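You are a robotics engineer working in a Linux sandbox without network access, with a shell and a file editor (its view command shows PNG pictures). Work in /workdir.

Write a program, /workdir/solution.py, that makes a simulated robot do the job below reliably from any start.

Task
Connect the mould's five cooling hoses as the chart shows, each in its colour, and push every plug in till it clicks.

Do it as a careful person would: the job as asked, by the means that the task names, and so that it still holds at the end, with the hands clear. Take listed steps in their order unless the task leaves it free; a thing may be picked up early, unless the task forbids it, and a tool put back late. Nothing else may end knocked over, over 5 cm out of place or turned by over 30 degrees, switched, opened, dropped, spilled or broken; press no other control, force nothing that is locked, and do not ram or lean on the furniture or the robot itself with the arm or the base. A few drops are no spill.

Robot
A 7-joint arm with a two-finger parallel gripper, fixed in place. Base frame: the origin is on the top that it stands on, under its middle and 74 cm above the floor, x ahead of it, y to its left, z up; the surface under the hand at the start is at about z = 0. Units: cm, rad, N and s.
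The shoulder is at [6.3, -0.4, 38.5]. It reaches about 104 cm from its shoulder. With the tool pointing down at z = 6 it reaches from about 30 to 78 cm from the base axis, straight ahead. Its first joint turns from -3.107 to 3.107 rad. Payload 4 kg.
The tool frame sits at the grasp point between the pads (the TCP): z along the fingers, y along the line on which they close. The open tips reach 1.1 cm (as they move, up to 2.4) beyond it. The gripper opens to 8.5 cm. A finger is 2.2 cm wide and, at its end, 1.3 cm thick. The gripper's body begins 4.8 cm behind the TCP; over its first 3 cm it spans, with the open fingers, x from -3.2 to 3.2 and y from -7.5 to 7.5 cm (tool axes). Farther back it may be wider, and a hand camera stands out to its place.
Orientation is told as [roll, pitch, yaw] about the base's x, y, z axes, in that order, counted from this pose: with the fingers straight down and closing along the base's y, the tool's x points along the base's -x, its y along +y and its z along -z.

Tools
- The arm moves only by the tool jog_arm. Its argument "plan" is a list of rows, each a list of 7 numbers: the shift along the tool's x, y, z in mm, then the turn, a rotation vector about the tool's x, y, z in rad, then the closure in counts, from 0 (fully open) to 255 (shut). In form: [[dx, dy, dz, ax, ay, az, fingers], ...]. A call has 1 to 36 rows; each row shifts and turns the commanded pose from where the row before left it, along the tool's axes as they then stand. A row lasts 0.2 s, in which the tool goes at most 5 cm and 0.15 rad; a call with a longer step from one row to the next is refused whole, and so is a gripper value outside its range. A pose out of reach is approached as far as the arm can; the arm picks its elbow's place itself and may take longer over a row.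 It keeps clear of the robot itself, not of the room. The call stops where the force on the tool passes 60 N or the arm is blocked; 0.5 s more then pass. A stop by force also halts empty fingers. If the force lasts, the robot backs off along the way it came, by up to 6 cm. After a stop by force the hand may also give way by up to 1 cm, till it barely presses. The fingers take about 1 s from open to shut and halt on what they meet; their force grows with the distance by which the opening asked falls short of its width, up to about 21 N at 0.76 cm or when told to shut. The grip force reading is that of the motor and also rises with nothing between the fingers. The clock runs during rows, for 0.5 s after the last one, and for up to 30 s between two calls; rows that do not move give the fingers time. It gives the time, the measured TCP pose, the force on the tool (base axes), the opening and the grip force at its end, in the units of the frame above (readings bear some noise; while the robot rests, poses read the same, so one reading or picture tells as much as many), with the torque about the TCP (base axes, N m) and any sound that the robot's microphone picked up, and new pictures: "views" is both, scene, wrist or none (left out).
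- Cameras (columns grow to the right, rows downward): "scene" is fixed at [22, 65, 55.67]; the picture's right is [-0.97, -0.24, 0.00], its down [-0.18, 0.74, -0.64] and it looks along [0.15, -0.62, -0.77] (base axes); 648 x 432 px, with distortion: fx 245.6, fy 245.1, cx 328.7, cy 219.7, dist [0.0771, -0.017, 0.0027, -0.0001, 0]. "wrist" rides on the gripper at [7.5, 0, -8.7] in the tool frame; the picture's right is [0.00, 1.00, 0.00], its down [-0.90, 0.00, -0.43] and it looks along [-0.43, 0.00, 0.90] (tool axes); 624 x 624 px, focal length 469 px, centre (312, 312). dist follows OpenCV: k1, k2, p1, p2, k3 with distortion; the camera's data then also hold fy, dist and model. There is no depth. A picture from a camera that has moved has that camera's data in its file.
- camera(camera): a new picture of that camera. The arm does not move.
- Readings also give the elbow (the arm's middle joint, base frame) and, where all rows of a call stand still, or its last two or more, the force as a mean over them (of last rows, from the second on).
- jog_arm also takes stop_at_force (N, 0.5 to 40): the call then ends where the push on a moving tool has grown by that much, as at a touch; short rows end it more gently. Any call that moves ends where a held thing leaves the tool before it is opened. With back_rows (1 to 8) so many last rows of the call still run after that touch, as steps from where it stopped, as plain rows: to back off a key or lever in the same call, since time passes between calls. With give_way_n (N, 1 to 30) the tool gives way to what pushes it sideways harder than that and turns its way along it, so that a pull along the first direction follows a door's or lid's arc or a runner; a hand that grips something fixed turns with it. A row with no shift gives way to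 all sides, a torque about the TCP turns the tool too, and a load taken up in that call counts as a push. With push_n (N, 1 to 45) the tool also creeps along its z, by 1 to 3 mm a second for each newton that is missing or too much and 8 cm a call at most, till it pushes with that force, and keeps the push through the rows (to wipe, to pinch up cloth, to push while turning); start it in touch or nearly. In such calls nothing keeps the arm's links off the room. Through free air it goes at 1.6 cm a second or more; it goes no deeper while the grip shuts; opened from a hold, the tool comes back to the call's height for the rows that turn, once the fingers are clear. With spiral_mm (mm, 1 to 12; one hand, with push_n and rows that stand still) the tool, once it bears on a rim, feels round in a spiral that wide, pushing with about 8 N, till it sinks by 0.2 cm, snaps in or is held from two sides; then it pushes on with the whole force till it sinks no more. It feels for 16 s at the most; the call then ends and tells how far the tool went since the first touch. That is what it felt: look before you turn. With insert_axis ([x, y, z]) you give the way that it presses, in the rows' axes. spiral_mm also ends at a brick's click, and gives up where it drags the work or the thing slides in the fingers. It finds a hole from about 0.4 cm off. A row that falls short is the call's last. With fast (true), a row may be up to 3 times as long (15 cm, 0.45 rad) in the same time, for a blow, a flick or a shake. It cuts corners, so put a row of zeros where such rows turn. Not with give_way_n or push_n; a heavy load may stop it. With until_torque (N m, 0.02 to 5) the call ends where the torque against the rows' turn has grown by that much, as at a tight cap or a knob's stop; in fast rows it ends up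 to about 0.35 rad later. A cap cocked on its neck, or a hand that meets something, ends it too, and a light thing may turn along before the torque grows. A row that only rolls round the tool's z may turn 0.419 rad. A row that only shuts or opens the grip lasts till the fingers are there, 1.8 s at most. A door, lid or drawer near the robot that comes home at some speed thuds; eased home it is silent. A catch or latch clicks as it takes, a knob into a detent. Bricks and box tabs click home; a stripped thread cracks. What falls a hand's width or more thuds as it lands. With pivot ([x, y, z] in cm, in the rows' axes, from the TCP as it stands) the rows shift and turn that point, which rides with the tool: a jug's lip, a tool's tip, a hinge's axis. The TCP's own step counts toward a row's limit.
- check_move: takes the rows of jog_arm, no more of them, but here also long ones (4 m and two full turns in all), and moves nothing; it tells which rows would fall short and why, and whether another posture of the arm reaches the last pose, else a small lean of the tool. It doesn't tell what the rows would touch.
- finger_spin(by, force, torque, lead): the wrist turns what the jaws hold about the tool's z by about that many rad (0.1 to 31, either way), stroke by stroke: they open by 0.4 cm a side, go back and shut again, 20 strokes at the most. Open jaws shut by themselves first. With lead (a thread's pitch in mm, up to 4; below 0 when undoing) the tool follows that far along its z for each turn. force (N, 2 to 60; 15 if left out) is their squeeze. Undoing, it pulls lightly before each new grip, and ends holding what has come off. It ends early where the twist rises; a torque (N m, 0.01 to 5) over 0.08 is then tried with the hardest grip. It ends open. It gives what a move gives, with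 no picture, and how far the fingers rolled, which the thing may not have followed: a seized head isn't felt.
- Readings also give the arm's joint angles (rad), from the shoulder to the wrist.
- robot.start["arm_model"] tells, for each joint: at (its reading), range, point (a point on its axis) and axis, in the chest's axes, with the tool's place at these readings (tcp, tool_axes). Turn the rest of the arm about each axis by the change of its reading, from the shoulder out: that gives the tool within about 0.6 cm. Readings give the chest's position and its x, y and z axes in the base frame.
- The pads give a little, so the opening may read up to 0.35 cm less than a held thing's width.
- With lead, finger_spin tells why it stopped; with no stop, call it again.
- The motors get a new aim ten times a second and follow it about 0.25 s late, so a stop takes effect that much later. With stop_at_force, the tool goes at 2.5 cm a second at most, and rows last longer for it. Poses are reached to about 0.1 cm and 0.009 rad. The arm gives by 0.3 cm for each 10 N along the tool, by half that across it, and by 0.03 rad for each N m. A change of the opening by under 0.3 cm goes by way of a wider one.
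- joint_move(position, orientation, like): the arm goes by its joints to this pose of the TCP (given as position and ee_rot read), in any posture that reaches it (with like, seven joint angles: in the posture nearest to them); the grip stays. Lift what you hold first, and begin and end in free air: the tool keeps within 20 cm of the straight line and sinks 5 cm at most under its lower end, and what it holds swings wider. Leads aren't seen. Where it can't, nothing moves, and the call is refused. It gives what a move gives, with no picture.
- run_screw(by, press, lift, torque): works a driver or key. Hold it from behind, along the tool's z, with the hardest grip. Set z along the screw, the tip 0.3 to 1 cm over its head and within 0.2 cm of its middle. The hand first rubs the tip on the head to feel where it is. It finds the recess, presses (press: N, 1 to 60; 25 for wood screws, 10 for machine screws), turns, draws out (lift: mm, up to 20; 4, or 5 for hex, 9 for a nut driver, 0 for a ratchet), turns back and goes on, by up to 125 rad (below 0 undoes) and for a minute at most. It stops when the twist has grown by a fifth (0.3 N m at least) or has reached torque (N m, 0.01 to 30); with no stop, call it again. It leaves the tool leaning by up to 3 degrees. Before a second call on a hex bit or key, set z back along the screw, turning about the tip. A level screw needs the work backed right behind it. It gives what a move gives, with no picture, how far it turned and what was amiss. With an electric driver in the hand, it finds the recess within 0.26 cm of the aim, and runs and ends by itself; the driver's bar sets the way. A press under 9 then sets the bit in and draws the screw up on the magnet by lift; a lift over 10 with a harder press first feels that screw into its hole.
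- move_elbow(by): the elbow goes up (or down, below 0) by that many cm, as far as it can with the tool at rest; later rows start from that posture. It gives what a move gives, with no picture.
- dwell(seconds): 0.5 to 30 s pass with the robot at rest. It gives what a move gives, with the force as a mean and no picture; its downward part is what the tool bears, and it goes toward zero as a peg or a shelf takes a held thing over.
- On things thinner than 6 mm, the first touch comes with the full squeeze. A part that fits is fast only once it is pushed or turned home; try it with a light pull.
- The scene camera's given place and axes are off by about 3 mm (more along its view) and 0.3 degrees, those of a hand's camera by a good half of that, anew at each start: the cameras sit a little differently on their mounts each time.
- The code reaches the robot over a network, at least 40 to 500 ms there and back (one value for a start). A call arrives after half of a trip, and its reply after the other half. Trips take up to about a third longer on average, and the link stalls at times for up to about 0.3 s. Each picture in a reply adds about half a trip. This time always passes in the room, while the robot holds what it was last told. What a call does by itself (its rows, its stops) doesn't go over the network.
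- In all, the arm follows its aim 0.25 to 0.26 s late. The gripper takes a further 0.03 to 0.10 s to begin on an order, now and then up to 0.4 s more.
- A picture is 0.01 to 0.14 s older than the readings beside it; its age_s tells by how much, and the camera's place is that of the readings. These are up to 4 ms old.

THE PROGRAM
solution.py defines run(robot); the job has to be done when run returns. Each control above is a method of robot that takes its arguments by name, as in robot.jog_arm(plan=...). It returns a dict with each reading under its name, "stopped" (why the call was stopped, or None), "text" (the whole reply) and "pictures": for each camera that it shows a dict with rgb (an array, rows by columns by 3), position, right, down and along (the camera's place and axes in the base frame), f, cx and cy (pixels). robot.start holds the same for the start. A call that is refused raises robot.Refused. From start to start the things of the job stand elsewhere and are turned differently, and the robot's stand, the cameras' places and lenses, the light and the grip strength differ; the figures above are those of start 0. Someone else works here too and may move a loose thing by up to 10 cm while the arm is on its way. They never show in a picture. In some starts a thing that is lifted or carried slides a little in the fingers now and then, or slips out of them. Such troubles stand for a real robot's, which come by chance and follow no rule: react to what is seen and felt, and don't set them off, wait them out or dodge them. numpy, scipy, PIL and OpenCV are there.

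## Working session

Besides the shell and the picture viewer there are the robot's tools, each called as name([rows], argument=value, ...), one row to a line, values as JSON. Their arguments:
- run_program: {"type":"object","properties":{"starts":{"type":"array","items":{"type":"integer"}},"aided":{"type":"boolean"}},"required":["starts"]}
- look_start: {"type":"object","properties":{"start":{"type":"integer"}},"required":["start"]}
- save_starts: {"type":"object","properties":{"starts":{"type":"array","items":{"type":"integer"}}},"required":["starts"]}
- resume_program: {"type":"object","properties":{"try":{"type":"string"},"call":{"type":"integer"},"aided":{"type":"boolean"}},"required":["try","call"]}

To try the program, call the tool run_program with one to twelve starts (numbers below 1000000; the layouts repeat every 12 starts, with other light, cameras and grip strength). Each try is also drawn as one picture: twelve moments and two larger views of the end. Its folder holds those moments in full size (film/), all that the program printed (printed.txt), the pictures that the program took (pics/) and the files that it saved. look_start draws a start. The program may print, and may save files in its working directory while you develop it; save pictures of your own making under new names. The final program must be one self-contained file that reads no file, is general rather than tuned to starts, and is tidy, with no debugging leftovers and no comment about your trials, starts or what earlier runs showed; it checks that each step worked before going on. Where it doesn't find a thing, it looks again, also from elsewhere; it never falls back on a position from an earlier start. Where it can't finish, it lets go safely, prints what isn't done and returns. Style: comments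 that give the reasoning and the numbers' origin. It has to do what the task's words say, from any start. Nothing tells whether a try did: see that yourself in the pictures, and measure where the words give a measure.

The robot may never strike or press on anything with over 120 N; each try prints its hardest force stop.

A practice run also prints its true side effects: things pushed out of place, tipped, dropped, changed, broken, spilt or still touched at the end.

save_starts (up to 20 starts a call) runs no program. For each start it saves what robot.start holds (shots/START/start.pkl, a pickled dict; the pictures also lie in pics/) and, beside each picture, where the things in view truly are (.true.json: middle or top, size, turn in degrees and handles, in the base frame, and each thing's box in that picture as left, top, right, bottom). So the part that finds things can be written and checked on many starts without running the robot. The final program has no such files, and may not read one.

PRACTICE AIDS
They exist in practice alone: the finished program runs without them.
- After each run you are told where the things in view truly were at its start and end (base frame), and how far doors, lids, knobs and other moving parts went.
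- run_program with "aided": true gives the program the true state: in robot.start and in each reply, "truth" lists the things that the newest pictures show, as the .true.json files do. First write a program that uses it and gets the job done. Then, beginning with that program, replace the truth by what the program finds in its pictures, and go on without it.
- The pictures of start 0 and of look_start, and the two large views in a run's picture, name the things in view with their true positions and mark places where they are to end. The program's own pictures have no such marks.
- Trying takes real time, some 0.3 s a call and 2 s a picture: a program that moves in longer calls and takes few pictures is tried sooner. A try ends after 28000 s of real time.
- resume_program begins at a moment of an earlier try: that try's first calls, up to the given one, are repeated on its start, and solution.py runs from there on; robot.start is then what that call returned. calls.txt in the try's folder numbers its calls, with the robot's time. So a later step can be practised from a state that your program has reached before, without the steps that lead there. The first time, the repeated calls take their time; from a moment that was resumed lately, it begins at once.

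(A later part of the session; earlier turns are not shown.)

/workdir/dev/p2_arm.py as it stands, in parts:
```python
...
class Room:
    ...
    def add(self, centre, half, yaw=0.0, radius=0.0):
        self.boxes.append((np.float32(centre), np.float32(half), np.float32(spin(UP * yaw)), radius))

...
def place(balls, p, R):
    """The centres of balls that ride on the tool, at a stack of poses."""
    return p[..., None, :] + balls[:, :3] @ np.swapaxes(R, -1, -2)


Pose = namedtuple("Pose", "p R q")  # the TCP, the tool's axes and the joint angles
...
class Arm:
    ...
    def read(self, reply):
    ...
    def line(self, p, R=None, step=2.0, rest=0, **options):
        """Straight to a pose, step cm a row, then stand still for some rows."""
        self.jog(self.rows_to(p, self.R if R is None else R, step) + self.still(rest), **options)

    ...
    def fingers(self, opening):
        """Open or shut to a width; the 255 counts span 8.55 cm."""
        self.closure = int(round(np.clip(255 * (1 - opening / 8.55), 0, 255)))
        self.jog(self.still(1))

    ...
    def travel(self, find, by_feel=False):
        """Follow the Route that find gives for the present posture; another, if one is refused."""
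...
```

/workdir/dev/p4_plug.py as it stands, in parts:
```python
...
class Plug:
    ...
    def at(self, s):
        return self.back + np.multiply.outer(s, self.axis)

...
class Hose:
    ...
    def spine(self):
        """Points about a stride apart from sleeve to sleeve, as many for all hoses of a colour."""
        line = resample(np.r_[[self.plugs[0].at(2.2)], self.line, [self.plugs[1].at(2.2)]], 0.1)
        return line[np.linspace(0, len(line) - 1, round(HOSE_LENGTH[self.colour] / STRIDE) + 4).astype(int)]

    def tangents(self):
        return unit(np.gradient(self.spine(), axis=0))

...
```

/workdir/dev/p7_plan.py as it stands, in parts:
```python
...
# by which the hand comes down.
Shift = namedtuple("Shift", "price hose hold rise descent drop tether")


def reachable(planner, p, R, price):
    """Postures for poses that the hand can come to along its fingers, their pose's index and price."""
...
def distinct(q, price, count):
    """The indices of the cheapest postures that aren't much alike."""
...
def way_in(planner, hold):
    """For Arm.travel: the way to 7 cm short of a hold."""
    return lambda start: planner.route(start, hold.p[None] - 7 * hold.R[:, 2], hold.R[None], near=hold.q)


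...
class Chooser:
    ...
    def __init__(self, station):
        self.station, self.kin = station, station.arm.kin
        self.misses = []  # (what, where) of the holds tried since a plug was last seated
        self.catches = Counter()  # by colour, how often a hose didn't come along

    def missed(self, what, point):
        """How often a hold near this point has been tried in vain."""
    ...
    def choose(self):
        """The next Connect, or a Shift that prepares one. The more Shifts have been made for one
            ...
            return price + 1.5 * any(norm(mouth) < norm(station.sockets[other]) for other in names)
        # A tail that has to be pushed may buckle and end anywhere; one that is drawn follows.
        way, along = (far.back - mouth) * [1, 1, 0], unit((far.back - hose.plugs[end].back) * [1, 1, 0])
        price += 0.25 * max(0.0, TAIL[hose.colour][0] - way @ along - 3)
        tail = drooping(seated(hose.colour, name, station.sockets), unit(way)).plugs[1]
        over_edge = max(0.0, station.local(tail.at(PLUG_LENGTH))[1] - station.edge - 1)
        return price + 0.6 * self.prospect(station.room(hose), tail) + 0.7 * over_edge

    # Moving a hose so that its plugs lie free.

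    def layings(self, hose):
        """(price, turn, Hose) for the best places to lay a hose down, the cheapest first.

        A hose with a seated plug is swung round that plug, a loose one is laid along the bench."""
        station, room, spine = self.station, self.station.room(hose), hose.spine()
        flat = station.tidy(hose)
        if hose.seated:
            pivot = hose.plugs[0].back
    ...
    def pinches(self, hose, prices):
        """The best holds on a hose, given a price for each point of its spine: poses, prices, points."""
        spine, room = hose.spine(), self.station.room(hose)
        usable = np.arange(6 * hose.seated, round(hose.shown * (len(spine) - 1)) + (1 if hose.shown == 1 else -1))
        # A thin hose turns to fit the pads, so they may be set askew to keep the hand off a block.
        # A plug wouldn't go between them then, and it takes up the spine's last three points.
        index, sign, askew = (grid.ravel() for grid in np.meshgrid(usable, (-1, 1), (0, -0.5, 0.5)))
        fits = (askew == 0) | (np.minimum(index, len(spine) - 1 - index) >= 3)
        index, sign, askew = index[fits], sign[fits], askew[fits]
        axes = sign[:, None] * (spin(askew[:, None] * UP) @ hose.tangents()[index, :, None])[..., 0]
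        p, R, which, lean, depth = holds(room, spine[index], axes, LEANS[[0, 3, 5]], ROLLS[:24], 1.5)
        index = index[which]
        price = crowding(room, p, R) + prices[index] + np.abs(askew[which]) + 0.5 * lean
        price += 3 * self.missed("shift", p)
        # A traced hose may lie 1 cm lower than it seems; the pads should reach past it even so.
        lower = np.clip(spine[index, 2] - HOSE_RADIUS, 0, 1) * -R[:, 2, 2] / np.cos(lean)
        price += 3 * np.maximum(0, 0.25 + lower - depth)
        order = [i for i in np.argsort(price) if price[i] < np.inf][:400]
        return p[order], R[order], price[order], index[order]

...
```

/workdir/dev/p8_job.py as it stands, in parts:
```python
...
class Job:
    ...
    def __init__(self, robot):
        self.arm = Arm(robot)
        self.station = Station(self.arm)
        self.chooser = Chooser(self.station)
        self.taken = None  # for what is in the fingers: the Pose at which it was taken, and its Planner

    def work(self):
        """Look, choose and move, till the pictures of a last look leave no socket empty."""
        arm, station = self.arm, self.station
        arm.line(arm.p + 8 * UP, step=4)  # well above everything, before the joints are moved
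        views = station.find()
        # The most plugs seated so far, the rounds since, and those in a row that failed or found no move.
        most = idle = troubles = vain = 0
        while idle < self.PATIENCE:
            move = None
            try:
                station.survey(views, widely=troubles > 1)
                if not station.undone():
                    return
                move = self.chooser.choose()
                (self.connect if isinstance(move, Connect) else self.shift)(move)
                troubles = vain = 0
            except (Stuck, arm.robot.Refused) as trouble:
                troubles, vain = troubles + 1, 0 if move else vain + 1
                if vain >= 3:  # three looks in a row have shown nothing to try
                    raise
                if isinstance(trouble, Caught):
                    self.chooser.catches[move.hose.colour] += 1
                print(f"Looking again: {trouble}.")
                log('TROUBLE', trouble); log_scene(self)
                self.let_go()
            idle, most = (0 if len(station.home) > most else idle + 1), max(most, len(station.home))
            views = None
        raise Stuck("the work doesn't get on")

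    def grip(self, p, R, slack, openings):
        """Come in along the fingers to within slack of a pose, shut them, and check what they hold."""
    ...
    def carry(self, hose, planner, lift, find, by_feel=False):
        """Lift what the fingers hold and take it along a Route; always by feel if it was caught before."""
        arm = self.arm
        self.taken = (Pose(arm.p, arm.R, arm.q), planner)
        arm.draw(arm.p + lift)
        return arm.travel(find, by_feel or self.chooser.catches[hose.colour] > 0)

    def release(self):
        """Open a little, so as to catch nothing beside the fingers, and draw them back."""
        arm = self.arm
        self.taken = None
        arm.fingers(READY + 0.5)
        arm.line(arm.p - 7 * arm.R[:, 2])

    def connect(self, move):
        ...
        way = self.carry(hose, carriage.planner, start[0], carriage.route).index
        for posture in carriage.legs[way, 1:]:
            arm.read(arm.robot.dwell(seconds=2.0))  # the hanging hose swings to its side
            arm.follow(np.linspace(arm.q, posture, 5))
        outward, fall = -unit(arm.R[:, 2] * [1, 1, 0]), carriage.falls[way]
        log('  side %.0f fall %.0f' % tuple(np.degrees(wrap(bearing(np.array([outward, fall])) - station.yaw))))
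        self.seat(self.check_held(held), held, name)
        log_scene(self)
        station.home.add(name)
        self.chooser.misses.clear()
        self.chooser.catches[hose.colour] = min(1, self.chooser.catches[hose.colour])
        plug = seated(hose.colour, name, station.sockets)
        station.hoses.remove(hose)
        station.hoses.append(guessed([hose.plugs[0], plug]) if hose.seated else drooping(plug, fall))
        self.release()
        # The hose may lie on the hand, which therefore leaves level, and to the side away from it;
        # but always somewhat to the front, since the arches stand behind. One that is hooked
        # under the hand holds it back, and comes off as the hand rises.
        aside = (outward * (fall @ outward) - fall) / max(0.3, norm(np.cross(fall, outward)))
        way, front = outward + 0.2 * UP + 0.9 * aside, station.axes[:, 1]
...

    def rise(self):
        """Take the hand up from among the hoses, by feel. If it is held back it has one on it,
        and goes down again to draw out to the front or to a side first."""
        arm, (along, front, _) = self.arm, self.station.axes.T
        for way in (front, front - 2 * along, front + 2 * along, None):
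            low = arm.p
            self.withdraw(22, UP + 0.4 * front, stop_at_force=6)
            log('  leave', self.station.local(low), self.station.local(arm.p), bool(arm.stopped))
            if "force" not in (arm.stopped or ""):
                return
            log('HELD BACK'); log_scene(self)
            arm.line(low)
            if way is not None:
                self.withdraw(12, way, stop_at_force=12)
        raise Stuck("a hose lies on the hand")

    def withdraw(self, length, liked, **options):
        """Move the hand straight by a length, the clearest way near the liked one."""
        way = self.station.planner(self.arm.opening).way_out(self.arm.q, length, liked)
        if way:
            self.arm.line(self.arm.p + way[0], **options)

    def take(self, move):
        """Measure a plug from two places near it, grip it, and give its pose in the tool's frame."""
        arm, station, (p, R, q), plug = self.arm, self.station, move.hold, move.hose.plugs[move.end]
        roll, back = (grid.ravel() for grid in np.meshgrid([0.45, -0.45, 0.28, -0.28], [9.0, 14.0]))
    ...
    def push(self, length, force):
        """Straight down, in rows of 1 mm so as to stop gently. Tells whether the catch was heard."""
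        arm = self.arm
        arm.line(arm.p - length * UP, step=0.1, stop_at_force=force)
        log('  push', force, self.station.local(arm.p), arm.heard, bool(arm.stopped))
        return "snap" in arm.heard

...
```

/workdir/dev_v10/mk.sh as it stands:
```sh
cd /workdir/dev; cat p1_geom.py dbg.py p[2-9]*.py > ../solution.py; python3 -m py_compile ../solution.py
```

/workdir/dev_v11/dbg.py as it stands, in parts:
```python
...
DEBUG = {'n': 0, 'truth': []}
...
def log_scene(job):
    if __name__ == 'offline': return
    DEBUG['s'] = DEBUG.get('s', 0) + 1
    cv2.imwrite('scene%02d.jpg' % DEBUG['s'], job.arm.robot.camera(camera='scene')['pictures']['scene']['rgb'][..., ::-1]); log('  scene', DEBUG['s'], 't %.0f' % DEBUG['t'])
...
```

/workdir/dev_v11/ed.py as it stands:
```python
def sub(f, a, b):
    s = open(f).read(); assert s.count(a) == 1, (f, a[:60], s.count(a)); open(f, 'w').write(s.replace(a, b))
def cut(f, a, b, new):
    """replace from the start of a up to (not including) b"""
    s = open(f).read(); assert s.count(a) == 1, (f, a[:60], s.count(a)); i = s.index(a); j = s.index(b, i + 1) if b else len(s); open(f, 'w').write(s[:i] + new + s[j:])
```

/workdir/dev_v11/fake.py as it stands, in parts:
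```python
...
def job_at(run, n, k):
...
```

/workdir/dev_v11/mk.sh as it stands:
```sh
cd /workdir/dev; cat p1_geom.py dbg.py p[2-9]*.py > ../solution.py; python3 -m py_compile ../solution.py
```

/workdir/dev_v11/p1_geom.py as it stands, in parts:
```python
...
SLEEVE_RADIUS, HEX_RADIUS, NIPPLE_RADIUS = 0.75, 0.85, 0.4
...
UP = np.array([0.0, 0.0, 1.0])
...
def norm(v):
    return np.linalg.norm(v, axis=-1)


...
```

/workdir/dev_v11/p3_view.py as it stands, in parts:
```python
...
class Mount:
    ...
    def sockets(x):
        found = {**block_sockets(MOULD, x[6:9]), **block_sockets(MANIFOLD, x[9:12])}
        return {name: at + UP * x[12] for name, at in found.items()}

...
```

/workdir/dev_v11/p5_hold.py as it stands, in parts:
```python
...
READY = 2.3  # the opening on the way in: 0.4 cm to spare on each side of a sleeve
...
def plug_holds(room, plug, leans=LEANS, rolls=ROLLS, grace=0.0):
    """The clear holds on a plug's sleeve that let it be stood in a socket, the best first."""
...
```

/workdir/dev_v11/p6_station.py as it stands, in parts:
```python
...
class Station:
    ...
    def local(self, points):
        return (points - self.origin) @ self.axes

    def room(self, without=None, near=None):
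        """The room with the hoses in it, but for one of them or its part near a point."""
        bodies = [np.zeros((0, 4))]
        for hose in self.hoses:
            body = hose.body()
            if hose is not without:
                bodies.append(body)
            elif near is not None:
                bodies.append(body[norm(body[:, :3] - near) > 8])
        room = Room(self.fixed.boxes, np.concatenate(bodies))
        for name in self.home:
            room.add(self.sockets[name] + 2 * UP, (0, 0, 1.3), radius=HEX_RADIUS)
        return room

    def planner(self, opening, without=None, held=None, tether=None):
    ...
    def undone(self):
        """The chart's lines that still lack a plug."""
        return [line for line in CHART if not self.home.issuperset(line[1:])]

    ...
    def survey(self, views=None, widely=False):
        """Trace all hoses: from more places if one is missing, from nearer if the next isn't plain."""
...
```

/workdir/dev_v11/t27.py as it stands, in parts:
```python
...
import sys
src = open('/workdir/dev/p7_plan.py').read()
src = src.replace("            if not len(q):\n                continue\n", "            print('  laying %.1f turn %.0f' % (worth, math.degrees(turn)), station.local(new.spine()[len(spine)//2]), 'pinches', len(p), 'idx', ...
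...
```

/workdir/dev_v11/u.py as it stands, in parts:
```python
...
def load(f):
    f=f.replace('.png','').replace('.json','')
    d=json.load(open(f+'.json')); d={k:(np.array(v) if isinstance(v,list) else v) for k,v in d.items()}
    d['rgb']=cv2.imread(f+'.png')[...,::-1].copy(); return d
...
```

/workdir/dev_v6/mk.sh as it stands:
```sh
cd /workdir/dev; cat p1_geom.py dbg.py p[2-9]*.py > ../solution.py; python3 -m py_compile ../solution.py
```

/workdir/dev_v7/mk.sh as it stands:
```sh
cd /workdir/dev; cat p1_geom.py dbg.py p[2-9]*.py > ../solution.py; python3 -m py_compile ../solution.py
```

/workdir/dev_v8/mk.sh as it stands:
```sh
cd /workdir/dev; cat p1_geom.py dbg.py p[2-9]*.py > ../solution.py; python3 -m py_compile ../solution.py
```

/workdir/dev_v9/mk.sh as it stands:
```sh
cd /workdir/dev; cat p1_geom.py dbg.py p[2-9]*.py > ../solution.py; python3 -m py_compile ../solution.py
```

```bash
cd /workdir; cat > /tmp/e.py <<'E'
from ed import *
sub('p7_plan.py', '''        # A traced hose may lie 1 cm lower than it seems; the pads should reach past it even so.
''', '''        # A traced hose may lie 1 cm lower than it seems. The pads should reach past it even so,
        # since between their edges it may roll out in mid-air.
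''')
sub('p7_plan.py', '''price += 3 * np.maximum(0, 0.25 + lower - depth)''', '''price += 12 * np.maximum(0, 0.25 + lower - depth)''')
E
(cd dev; PYTHONPATH=. python3 /tmp/e.py); sh dev/mk.sh; export OMP_NUM_THREADS=1; cat > /tmp/c.py <<'E'
exec(open('/workdir/dev/fake.py').read())
import sys
log = lambda *a: None
for run in map(int, sys.argv[1:]):
  for d in sorted(glob.glob('/workdir/runs/%03d_start*' % run), key=lambda d: int(d.split('start')[1]) % 12):
    n = int(d.split('start')[1]); k = 0; sh = []
    for l in open(d + '/log.txt'):
        if l.startswith('survey '): k = int(l.split()[1]); sh = []
        if l.startswith('  shift'): sh.append(l)
        if l.startswith('SHIFT') and n % 12 != 9:
            last = [x for x in sh if x.split()[1] == l.split()[1]][-1]
            job = job_at(run, n, k); st = job.station; t = time.process_time()
            try: m = job.chooser.choose()
            except Stuck as e: print(n, 'STUCK', e); continue
            was = np.array(last.split('[')[1].split(']')[0].split(), float).round().astype(int)
            print(n, 'L%d' % (n % 12), k, l.split()[1], was, '=>', end=' ')
            if isinstance(m, Connect): print('CONNECT', m.hose.colour, m.name); continue
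            S = m.hose.spine(); c = m.hold.p + m.hold.R @ [0, 0, 1.8]; i = norm(S - c).argmin(); tt = m.hold.R.T @ m.hose.tangents()[i]
            low = place(np.array([(x, 0, 2.35, 0) for x in (-1.1, 1.1)]), m.hold.p, m.hold.R)[:, 2].min()
            print(m.hose.colour + '*' * m.hose.seated, st.local(m.hold.p).round().astype(int), 'price %.1f i %d/%d z %.1f padz %.2f roll %.2f askew %.1f rise %.0f' % (m.price, i, len(S) - 1, S[i, 2], low, m.hold.R[2, 1], tt[1], m.rise), 'H' * (len(m.descent) > 1), '%.0fs' % (time.process_time() - t), flush=True)
E
(python3 /tmp/c.py 47 > /tmp/c47.txt 2>&1 & python3 /tmp/c.py 49 > /tmp/c49.txt 2>&1; wait); cat /tmp/c47.txt /tmp/c49.txt
```

```text
132 L0 9 black [-13   8   3] => black [-13   8   3] price 0.8 i 11/20 z 0.5 padz 0.13 roll -0.00 askew -0.5 rise 5  1s
133 L1 5 red [-33  12   3] => red [-35  12   3] price 2.7 i 4/36 z 0.5 padz 0.13 roll -0.00 askew -0.0 rise 5 H 14s
133 L1 18 black [-15   9   2] => black [-15   9   2] price 0.7 i 5/20 z 0.4 padz 0.13 roll 0.00 askew 0.0 rise 5 H 3s
134 L2 2 red [30 10  3] => red* [23  3  3] price 3.0 i 29/36 z 2.1 padz 1.26 roll 0.46 askew 0.0 rise 9  4s
134 L2 10 black [-14   9   3] => black [-14   9   3] price 0.7 i 10/20 z 0.4 padz 0.13 roll -0.00 askew -0.5 rise 5  1s
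135 L3 6 red [12  5 13] => red* [23 18  3] price 3.5 i 33/36 z 0.9 padz 0.13 roll 0.00 askew -0.5 rise 6  4s
135 L3 10 black [ 8 11  3] => blue [-36   9   3] price 2.8 i 29/31 z 0.8 padz 0.13 roll -0.00 askew -0.0 rise 29 H 5s
135 L3 14 blue [6 9 4] => blue* [-3  6 13] price 1.1 i 20/31 z 11.9 padz 10.71 roll 0.50 askew -0.0 rise 12  3s
136 L4 2 blue [5 9 4] => blue* [3 8 5] price 2.0 i 27/31 z 3.8 padz 3.01 roll 0.78 askew -0.0 rise 7  2s
136 L4 13 black [-8  6 12] => black* [-7  6 11] price 0.5 i 15/20 z 10.5 padz 9.14 roll -0.13 askew 0.0 rise 8  2s
137 L5 5 red [19 12  3] => red [19 12  3] price 2.0 i 2/36 z 0.7 padz 0.13 roll 0.00 askew -0.0 rise 36 H 7s
137 L5 8 black [-15   7   3] => black [-15   7   3] price 1.6 i 2/20 z 0.6 padz 0.13 roll 0.00 askew -0.0 rise 5 H 6s
138 L6 2 red [-39  20   3] => red* [-32  14   4] price 2.7 i 30/36 z 3.2 padz 2.06 roll -0.45 askew -0.0 rise 8  3s
138 L6 6 red [15 15  3] => red [15 15  3] price 2.9 i 33/36 z 1.0 padz 0.13 roll 0.00 askew -0.0 rise 36 H 7s
138 L6 8 red [-17  15   4] => red* [-17  15   4] price 1.4 i 28/36 z 3.3 padz 2.35 roll -0.62 askew -0.0 rise 10  5s
138 L6 14 blue [-31  12   4] => CONNECT blue A
139 L7 2 blue [ 1 11  5] => blue* [ 1 11  5] price 0.6 i 26/31 z 4.0 padz 2.96 roll 0.00 askew -0.0 rise 8  3s
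139 L7 4 blue [-32  19   3] => blue [-32  19   3] price 4.0 i 4/31 z 0.6 padz 0.13 roll 0.00 askew -0.0 rise 32 H 20s
139 L7 6 red [-1 13  4] => red* [-1 13  4] price 2.9 i 28/36 z 2.7 padz 1.62 roll 0.44 askew -0.0 rise 10  4s
139 L7 9 red [-16  28   4] => red* [-16  27   4] price 3.4 i 27/36 z 2.4 padz 1.29 roll -0.21 askew 0.0 rise 11  4s
139 L7 15 black [-14   9   2] => black [-14   9   2] price 0.6 i 11/20 z 0.4 padz 0.13 roll 0.00 askew 0.0 rise 5  1s
140 L8 5 black [-27  11   3] => red [ 9 13  3] price 3.1 i 34/36 z 0.7 padz 0.13 roll -0.00 askew 0.0 rise 36 H 5s
142 L10 6 red [2 9 4] => red* [2 9 4] price 1.4 i 28/36 z 2.7 padz 1.96 roll 0.75 askew 0.2 rise 10  3s
143 L11 1 blue [-9 19  3] => blue [-9 19  3] price 3.0 i 27/31 z 1.2 padz 0.13 roll -0.00 askew -0.0 rise 5 H 3s
143 L11 10 black [-14   8   3] => black [-12   8   3] price 1.2 i 8/20 z 0.6 padz 0.13 roll 0.00 askew -0.5 rise 5  1s
144 L0 9 black [-15   9   3] => black [-17   9   3] price 0.6 i 8/20 z 0.7 padz 0.13 roll -0.00 askew -0.0 rise 5  1s
145 L1 3 red [-35  12   3] => red [-34  12   3] price 2.9 i 5/36 z 0.4 padz 0.13 roll 0.00 askew 0.0 rise 5 H 10s
145 L1 6 blue [ 4 19  4] => CONNECT blue 3
145 L1 12 black [-15   9   3] => black [-14   9   3] price 0.8 i 14/20 z 0.4 padz 0.13 roll 0.00 askew 0.0 rise 5  2s
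133 L1 3 red [-35  12   3] => red [-32  12   3] price 2.3 i 30/36 z 0.4 padz 0.13 roll -0.00 askew 0.0 rise 5 H 9s
133 L1 10 black [-15   9   2] => black [-15   9   2] price 0.7 i 5/20 z 0.4 padz 0.13 roll 0.00 askew -0.0 rise 5  1s
146 L2 2 red [30 10  3] => red* [27  7  3] price 2.9 i 33/36 z 0.4 padz 0.13 roll 0.00 askew -0.5 rise 6  5s
146 L2 10 black [-14   8   3] => black [-13   8   3] price 0.5 i 10/20 z 0.5 padz 0.13 roll -0.00 askew 0.0 rise 5  1s
147 L3 4 red [26 20  3] => red* [20 12  4] price 2.7 i 29/36 z 2.7 padz 1.87 roll 0.66 askew -0.0 rise 9  4s
147 L3 8 black [ 8 11  3] => black [-17   7   3] price 3.6 i 18/20 z 1.2 padz 0.76 roll -0.26 askew 0.0 rise 5 H 5s
147 L3 12 blue [7 9 4] => blue* [8 9 4] price 0.7 i 29/31 z 2.6 padz 2.06 roll 0.79 askew -0.0 rise 5  3s
148 L4 2 blue [5 9 4] => blue* [4 8 4] price 2.0 i 28/31 z 3.2 padz 2.48 roll 0.84 askew 0.0 rise 6  2s
149 L5 5 red [17 12  3] => red [17 12  3] price 2.2 i 3/36 z 0.7 padz 0.13 roll 0.00 askew 0.0 rise 36 H 7s
149 L5 8 black [-15   7   3] => black [-15   7   3] price 1.6 i 18/20 z 0.5 padz 0.13 roll 0.00 askew -0.0 rise 5 H 6s
150 L6 2 red [-22   6  16] => red* [-32  14   4] price 2.7 i 30/36 z 3.2 padz 2.06 roll -0.46 askew 0.0 rise 8  3s
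150 L6 3 red [ 6 12  4] => red* [ 7 11  4] price 3.4 i 31/36 z 2.6 padz 1.52 roll -0.23 askew -0.4 rise 8  3s
150 L6 7 red [14 15  3] => red [14 15  3] price 3.2 i 32/36 z 0.8 padz 0.13 roll 0.00 askew -0.0 rise 36 H 7s
150 L6 9 red [14 11  2] => red* [14 11  2] price 1.9 i 36/36 z 0.8 padz 0.13 roll 0.00 askew -0.0 rise 5  3s
151 L7 3 blue [-30  19   3] => blue [-30  19   3] price 4.0 i 27/31 z 0.7 padz 0.13 roll -0.00 askew 0.0 rise 32 H 11s
151 L7 5 red [-2 10  5] => red* [-4  9  5] price 2.2 i 27/36 z 4.3 padz 3.30 roll 0.74 askew -0.0 rise 11  4s
151 L7 11 black [-14   9   3] => black [-13   9   3] price 0.6 i 10/20 z 0.4 padz 0.13 roll 0.00 askew 0.0 rise 5  2s
152 L8 5 black [-27  11   3] => red [ 6 13  2] price 3.2 i 32/36 z 0.4 padz 0.13 roll -0.00 askew -0.0 rise 36 H 6s
154 L10 6 red [2 9 4] => red* [2 9 4] price 1.3 i 28/36 z 2.7 padz 2.00 roll 0.76 askew 0.2 rise 10  3s
155 L11 1 blue [-9 19  3] => blue [-9 19  3] price 3.4 i 27/31 z 0.9 padz 0.13 roll -0.00 askew 0.0 rise 5 H 4s
155 L11 10 black [-13   8   3] => black [-13   8   3] price 1.1 i 7/20 z 0.4 padz 0.13 roll 0.00 askew -0.5 rise 5  1s
```

```bash
cd /workdir; cat > /tmp/e.py <<'E'
from ed import *
sub('p7_plan.py', '''price += 12 * np.maximum(0, 0.25 + lower - depth)''', '''price += 30 * np.maximum(0, 0.25 + lower - depth)''')
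sub('p7_plan.py', '''Shift = namedtuple("Shift", "price hose hold rise descent drop tether")
''', '''Shift = namedtuple("Shift", "price hose hold rise descent drop tether")
Press = namedtuple("Press", "hose hold")  # a seated plug to push home again
''')
sub('p7_plan.py', '''        self.catches = Counter()  # by colour, how often a hose didn't come along
''', '''        self.catches = Counter()  # by colour, how often a hose didn't come along
        self.tugged = set()  # the sockets whose hoses have held the hand back
''')
sub('p7_plan.py', '''    # Moving a hose so that its plugs lie free.
''', '''    def press(self):
        """The next Press, or None. A tug may draw a plug up by 0.3 cm, which the pictures can't
        tell for sure; so once its hose is connected, it is pushed home again."""
        station, planner = self.station, self.station.planner(READY)
        for hose, plug in [(hose, plug) for hose in station.hoses if hose.seated == 2
                           for plug in hose.plugs if plug.socket in self.tugged]:
            self.tugged.remove(plug.socket)
            p, R, price, _ = plug_holds(station.room(hose, plug.at(2.7)), plug)
            q, owner, price = reachable(planner, p, R, price + 2 * R[:, :, 2] @ station.axes[:, 1])  # from the front
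            for i in distinct(q, price, 7):
                hold = Pose(p[owner[i]], R[owner[i]], q[i])
                if way_in(planner, hold)(station.arm.q):
                    log('  press', plug.socket, 'price %.1f' % price[i], hold.R[:, 2] @ station.axes)
                    return Press(hose, hold)
            log('  NO PRESS', plug.socket)
        return None

    # Moving a hose so that its plugs lie free.
''')
sub('p6_station.py', '''        for name in self.home:
            room.add(self.sockets[name] + 2 * UP, (0, 0, 1.3), radius=HEX_RADIUS)
        return room
''', '''        for middle in (self.sockets[name] + 2 * UP for name in self.home):
            if near is None or norm(middle - near) > 1:
                room.add(middle, (0, 0, 1.3), radius=HEX_RADIUS)
        return room
''')
sub('p8_job.py', '''        self.taken = None  # for what is in the fingers: the Pose at which it was taken, and its Planner
''', '''        self.taken = None  # for what is in the fingers: the Pose at which it was taken, and its Planner
        self.anchors = set()  # the sockets in which the hose of this move is seated
''')
sub('p8_job.py', '''            move = None
            try:
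                station.survey(views, widely=troubles > 1)
                if not station.undone():
                    return
                move = self.chooser.choose()
                (self.connect if isinstance(move, Connect) else self.shift)(move)
''', '''            move, self.anchors = None, set()
            try:
                station.survey(views, widely=troubles > 1)
                move = self.chooser.press() or (self.chooser.choose() if station.undone() else None)
                if move is None:
                    return
                {Connect: self.connect, Shift: self.shift, Press: self.press}[type(move)](move)
''')
sub('p8_job.py', '''                    self.chooser.catches[move.hose.colour] += 1
''', '''                    self.chooser.catches[move.hose.colour] += 1
                    self.chooser.tugged |= self.anchors
''')
sub('p8_job.py', '''        self.taken = (Pose(arm.p, arm.R, arm.q), planner)
''', '''        self.taken = (Pose(arm.p, arm.R, arm.q), planner)
        self.anchors = {plug.socket for plug in hose.plugs[:hose.seated]}
''')
sub('p8_job.py', '''        station.home.add(name)
''', '''        station.home.add(name)
        self.anchors.add(name)
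        self.chooser.tugged |= self.anchors  # DEBUG TEST
''')
sub('p8_job.py', '''    def rise(self):
''', '''    def press(self, move):
        """Take a seated plug as it was held for seating, and push it home."""
        arm = self.arm
        log('PRESS')
        arm.fingers(READY)
        arm.travel(way_in(self.station.planner(READY), move.hold))
        self.grip(move.hold.p, move.hold.R, 0.6, self.ON_SLEEVE)
        log_scene(self)
        self.push(1.5, 25)
        self.release()
        self.withdraw(10, self.station.axes[:, 1] - arm.R[:, 2], stop_at_force=6)
        self.rise()

    def rise(self):
''')
sub('p8_job.py', '''            self.arm.line(self.arm.p + way[0], **options)
''', '''            self.arm.line(self.arm.p + way[0], **options)
            if self.arm.stopped:
                log('  TUG', self.anchors)
                self.chooser.tugged |= self.anchors
''')
E
(cd dev; PYTHONPATH=. python3 /tmp/e.py); sh dev/mk.sh; export OMP_NUM_THREADS=1; cat > /tmp/d.py <<'E'
exec(open('/workdir/dev/fake.py').read())
import sys
out = []
log = lambda *a: out.append(a)
for run in map(int, sys.argv[1:]):
  for d in sorted(glob.glob('/workdir/runs/%03d_start*' % run), key=lambda d: int(d.split('start')[1]) % 12):
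    n = int(d.split('start')[1]); done = set(); s = ''; t = time.process_time()
    for f in sorted(glob.glob(d + '/survey*.pkl')):
        home = set(pickle.load(open(f, 'rb'))['home'])
        if len(home) % 2 == 0 and home - done:
            job = job_at(run, n, int(f[-6:-4])); job.chooser.tugged = home - done; done = home; out.clear()
            while job.chooser.press(): pass
            s += ' '.join('%s:%s/%.1f' % (a[1], a[2][6:], a[3][1]) if len(a) > 2 else 'NO-' + a[1] for a in out) + ' | '
    print(n, s, '%.0fs' % (time.process_time() - t), flush=True)
E
python3 /tmp/d.py 49
```

```text
144 B:-1.4/-0.7 3:-1.4/-0.7 | 5:-1.4/-0.7 D:-1.4/-0.7 | 2:-1.4/-0.7 C:-1.4/-0.7 | A:-1.4/-0.7 6:-1.4/-0.7 | 1:-1.4/-0.7 4:-1.3/-0.7 |  5s
145 D:-1.4/-0.7 5:-1.4/-0.7 | 3:-1.4/-0.7 B:-1.4/-0.7 | 2:-1.4/-0.7 C:-1.4/-0.7 | 6:-1.4/-0.7 A:-1.4/-0.7 | 4:-1.4/-0.7 1:-0.8/-0.6 |  5s
133 D:-1.3/-0.7 5:-1.4/-0.7 | B:-1.3/-0.7 3:-1.4/-0.7 | 2:-1.4/-0.7 C:-1.2/-0.6 | A:-1.3/-0.7 6:-1.4/-0.7 | 1:-0.8/-0.6 4:-1.4/-0.7 |  5s
146 5:-1.4/-0.7 D:-1.3/-0.7 | B:-1.4/-0.7 3:-1.4/-0.7 | 2:-0.8/-0.6 C:-1.4/-0.7 | A:-1.4/-0.7 6:-1.4/-0.7 | 1:1.1/-0.6 4:-1.2/-0.7 |  5s
147 B:-1.4/-0.7 3:-1.4/-0.7 | 5:-1.4/-0.7 D:-1.4/-0.7 | 2:-1.4/-0.7 C:-1.4/-0.7 | 1:-1.4/-0.7 4:-1.4/-0.7 | A:-1.4/-0.7 6:-1.4/-0.7 |  5s
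148 B:-1.4/-0.7 3:-1.4/-0.7 | D:-1.1/-0.7 5:-1.4/-0.7 | 2:-0.2/-0.9 C:-1.3/-0.7 | 6:-1.4/-0.7 A:-1.4/-0.7 | 1:-0.2/-0.7 4:-1.3/-0.7 |  5s
149 3:-1.4/-0.7 B:-1.4/-0.7 | D:-1.3/-0.8 5:-1.4/-0.7 | 2:-1.4/-0.7 C:-1.4/-0.7 | 1:-1.4/-0.7 4:-1.4/-0.7 | A:-1.4/-0.7 6:-1.4/-0.7 |  5s
150 D:-1.2/-0.6 5:-1.4/-0.7 | 3:-1.4/-0.7 B:-1.4/-0.7 | 2:-1.4/-0.7 C:-1.0/-0.5 | 4:-1.2/-0.8 1:-1.4/-0.7 | 6:-1.4/-0.7 A:-1.4/-0.7 |  5s
151 3:-1.4/-0.7 B:-1.4/-0.7 | D:-1.1/-0.8 5:-1.4/-0.7 | 2:-0.3/-0.8 C:-1.4/-0.7 | A:-1.4/-0.7 6:-1.4/-0.7 | 4:-1.4/-0.7 1:-0.2/-0.7 |  5s
152 D:-1.2/-0.6 5:-1.4/-0.7 | 3:-1.4/-0.7 B:-1.4/-0.7 | 2:-1.4/-0.7 C:-1.4/-0.7 | A:-1.4/-0.7 6:-1.4/-0.7 |  4s
154 3:-1.4/-0.7 B:-1.4/-0.7 | 5:-1.4/-0.7 D:-1.3/-0.7 | 2:-1.4/-0.7 C:-1.4/-0.7 | 6:-1.4/-0.7 A:-1.4/-0.7 | 1:-1.4/-0.7 4:-1.4/-0.7 |  5s
155 3:-1.4/-0.7 B:-1.4/-0.7 | 5:-1.4/-0.7 D:-1.4/-0.7 | C:-1.4/-0.7 2:-1.2/-0.8 | 6:-1.4/-0.7 A:-1.4/-0.7 | 1:-1.4/-0.7 4:-1.4/-0.7 |  5s
```

```bash
cd /workdir; sh dev/mk.sh
```

```text
(no output)
```

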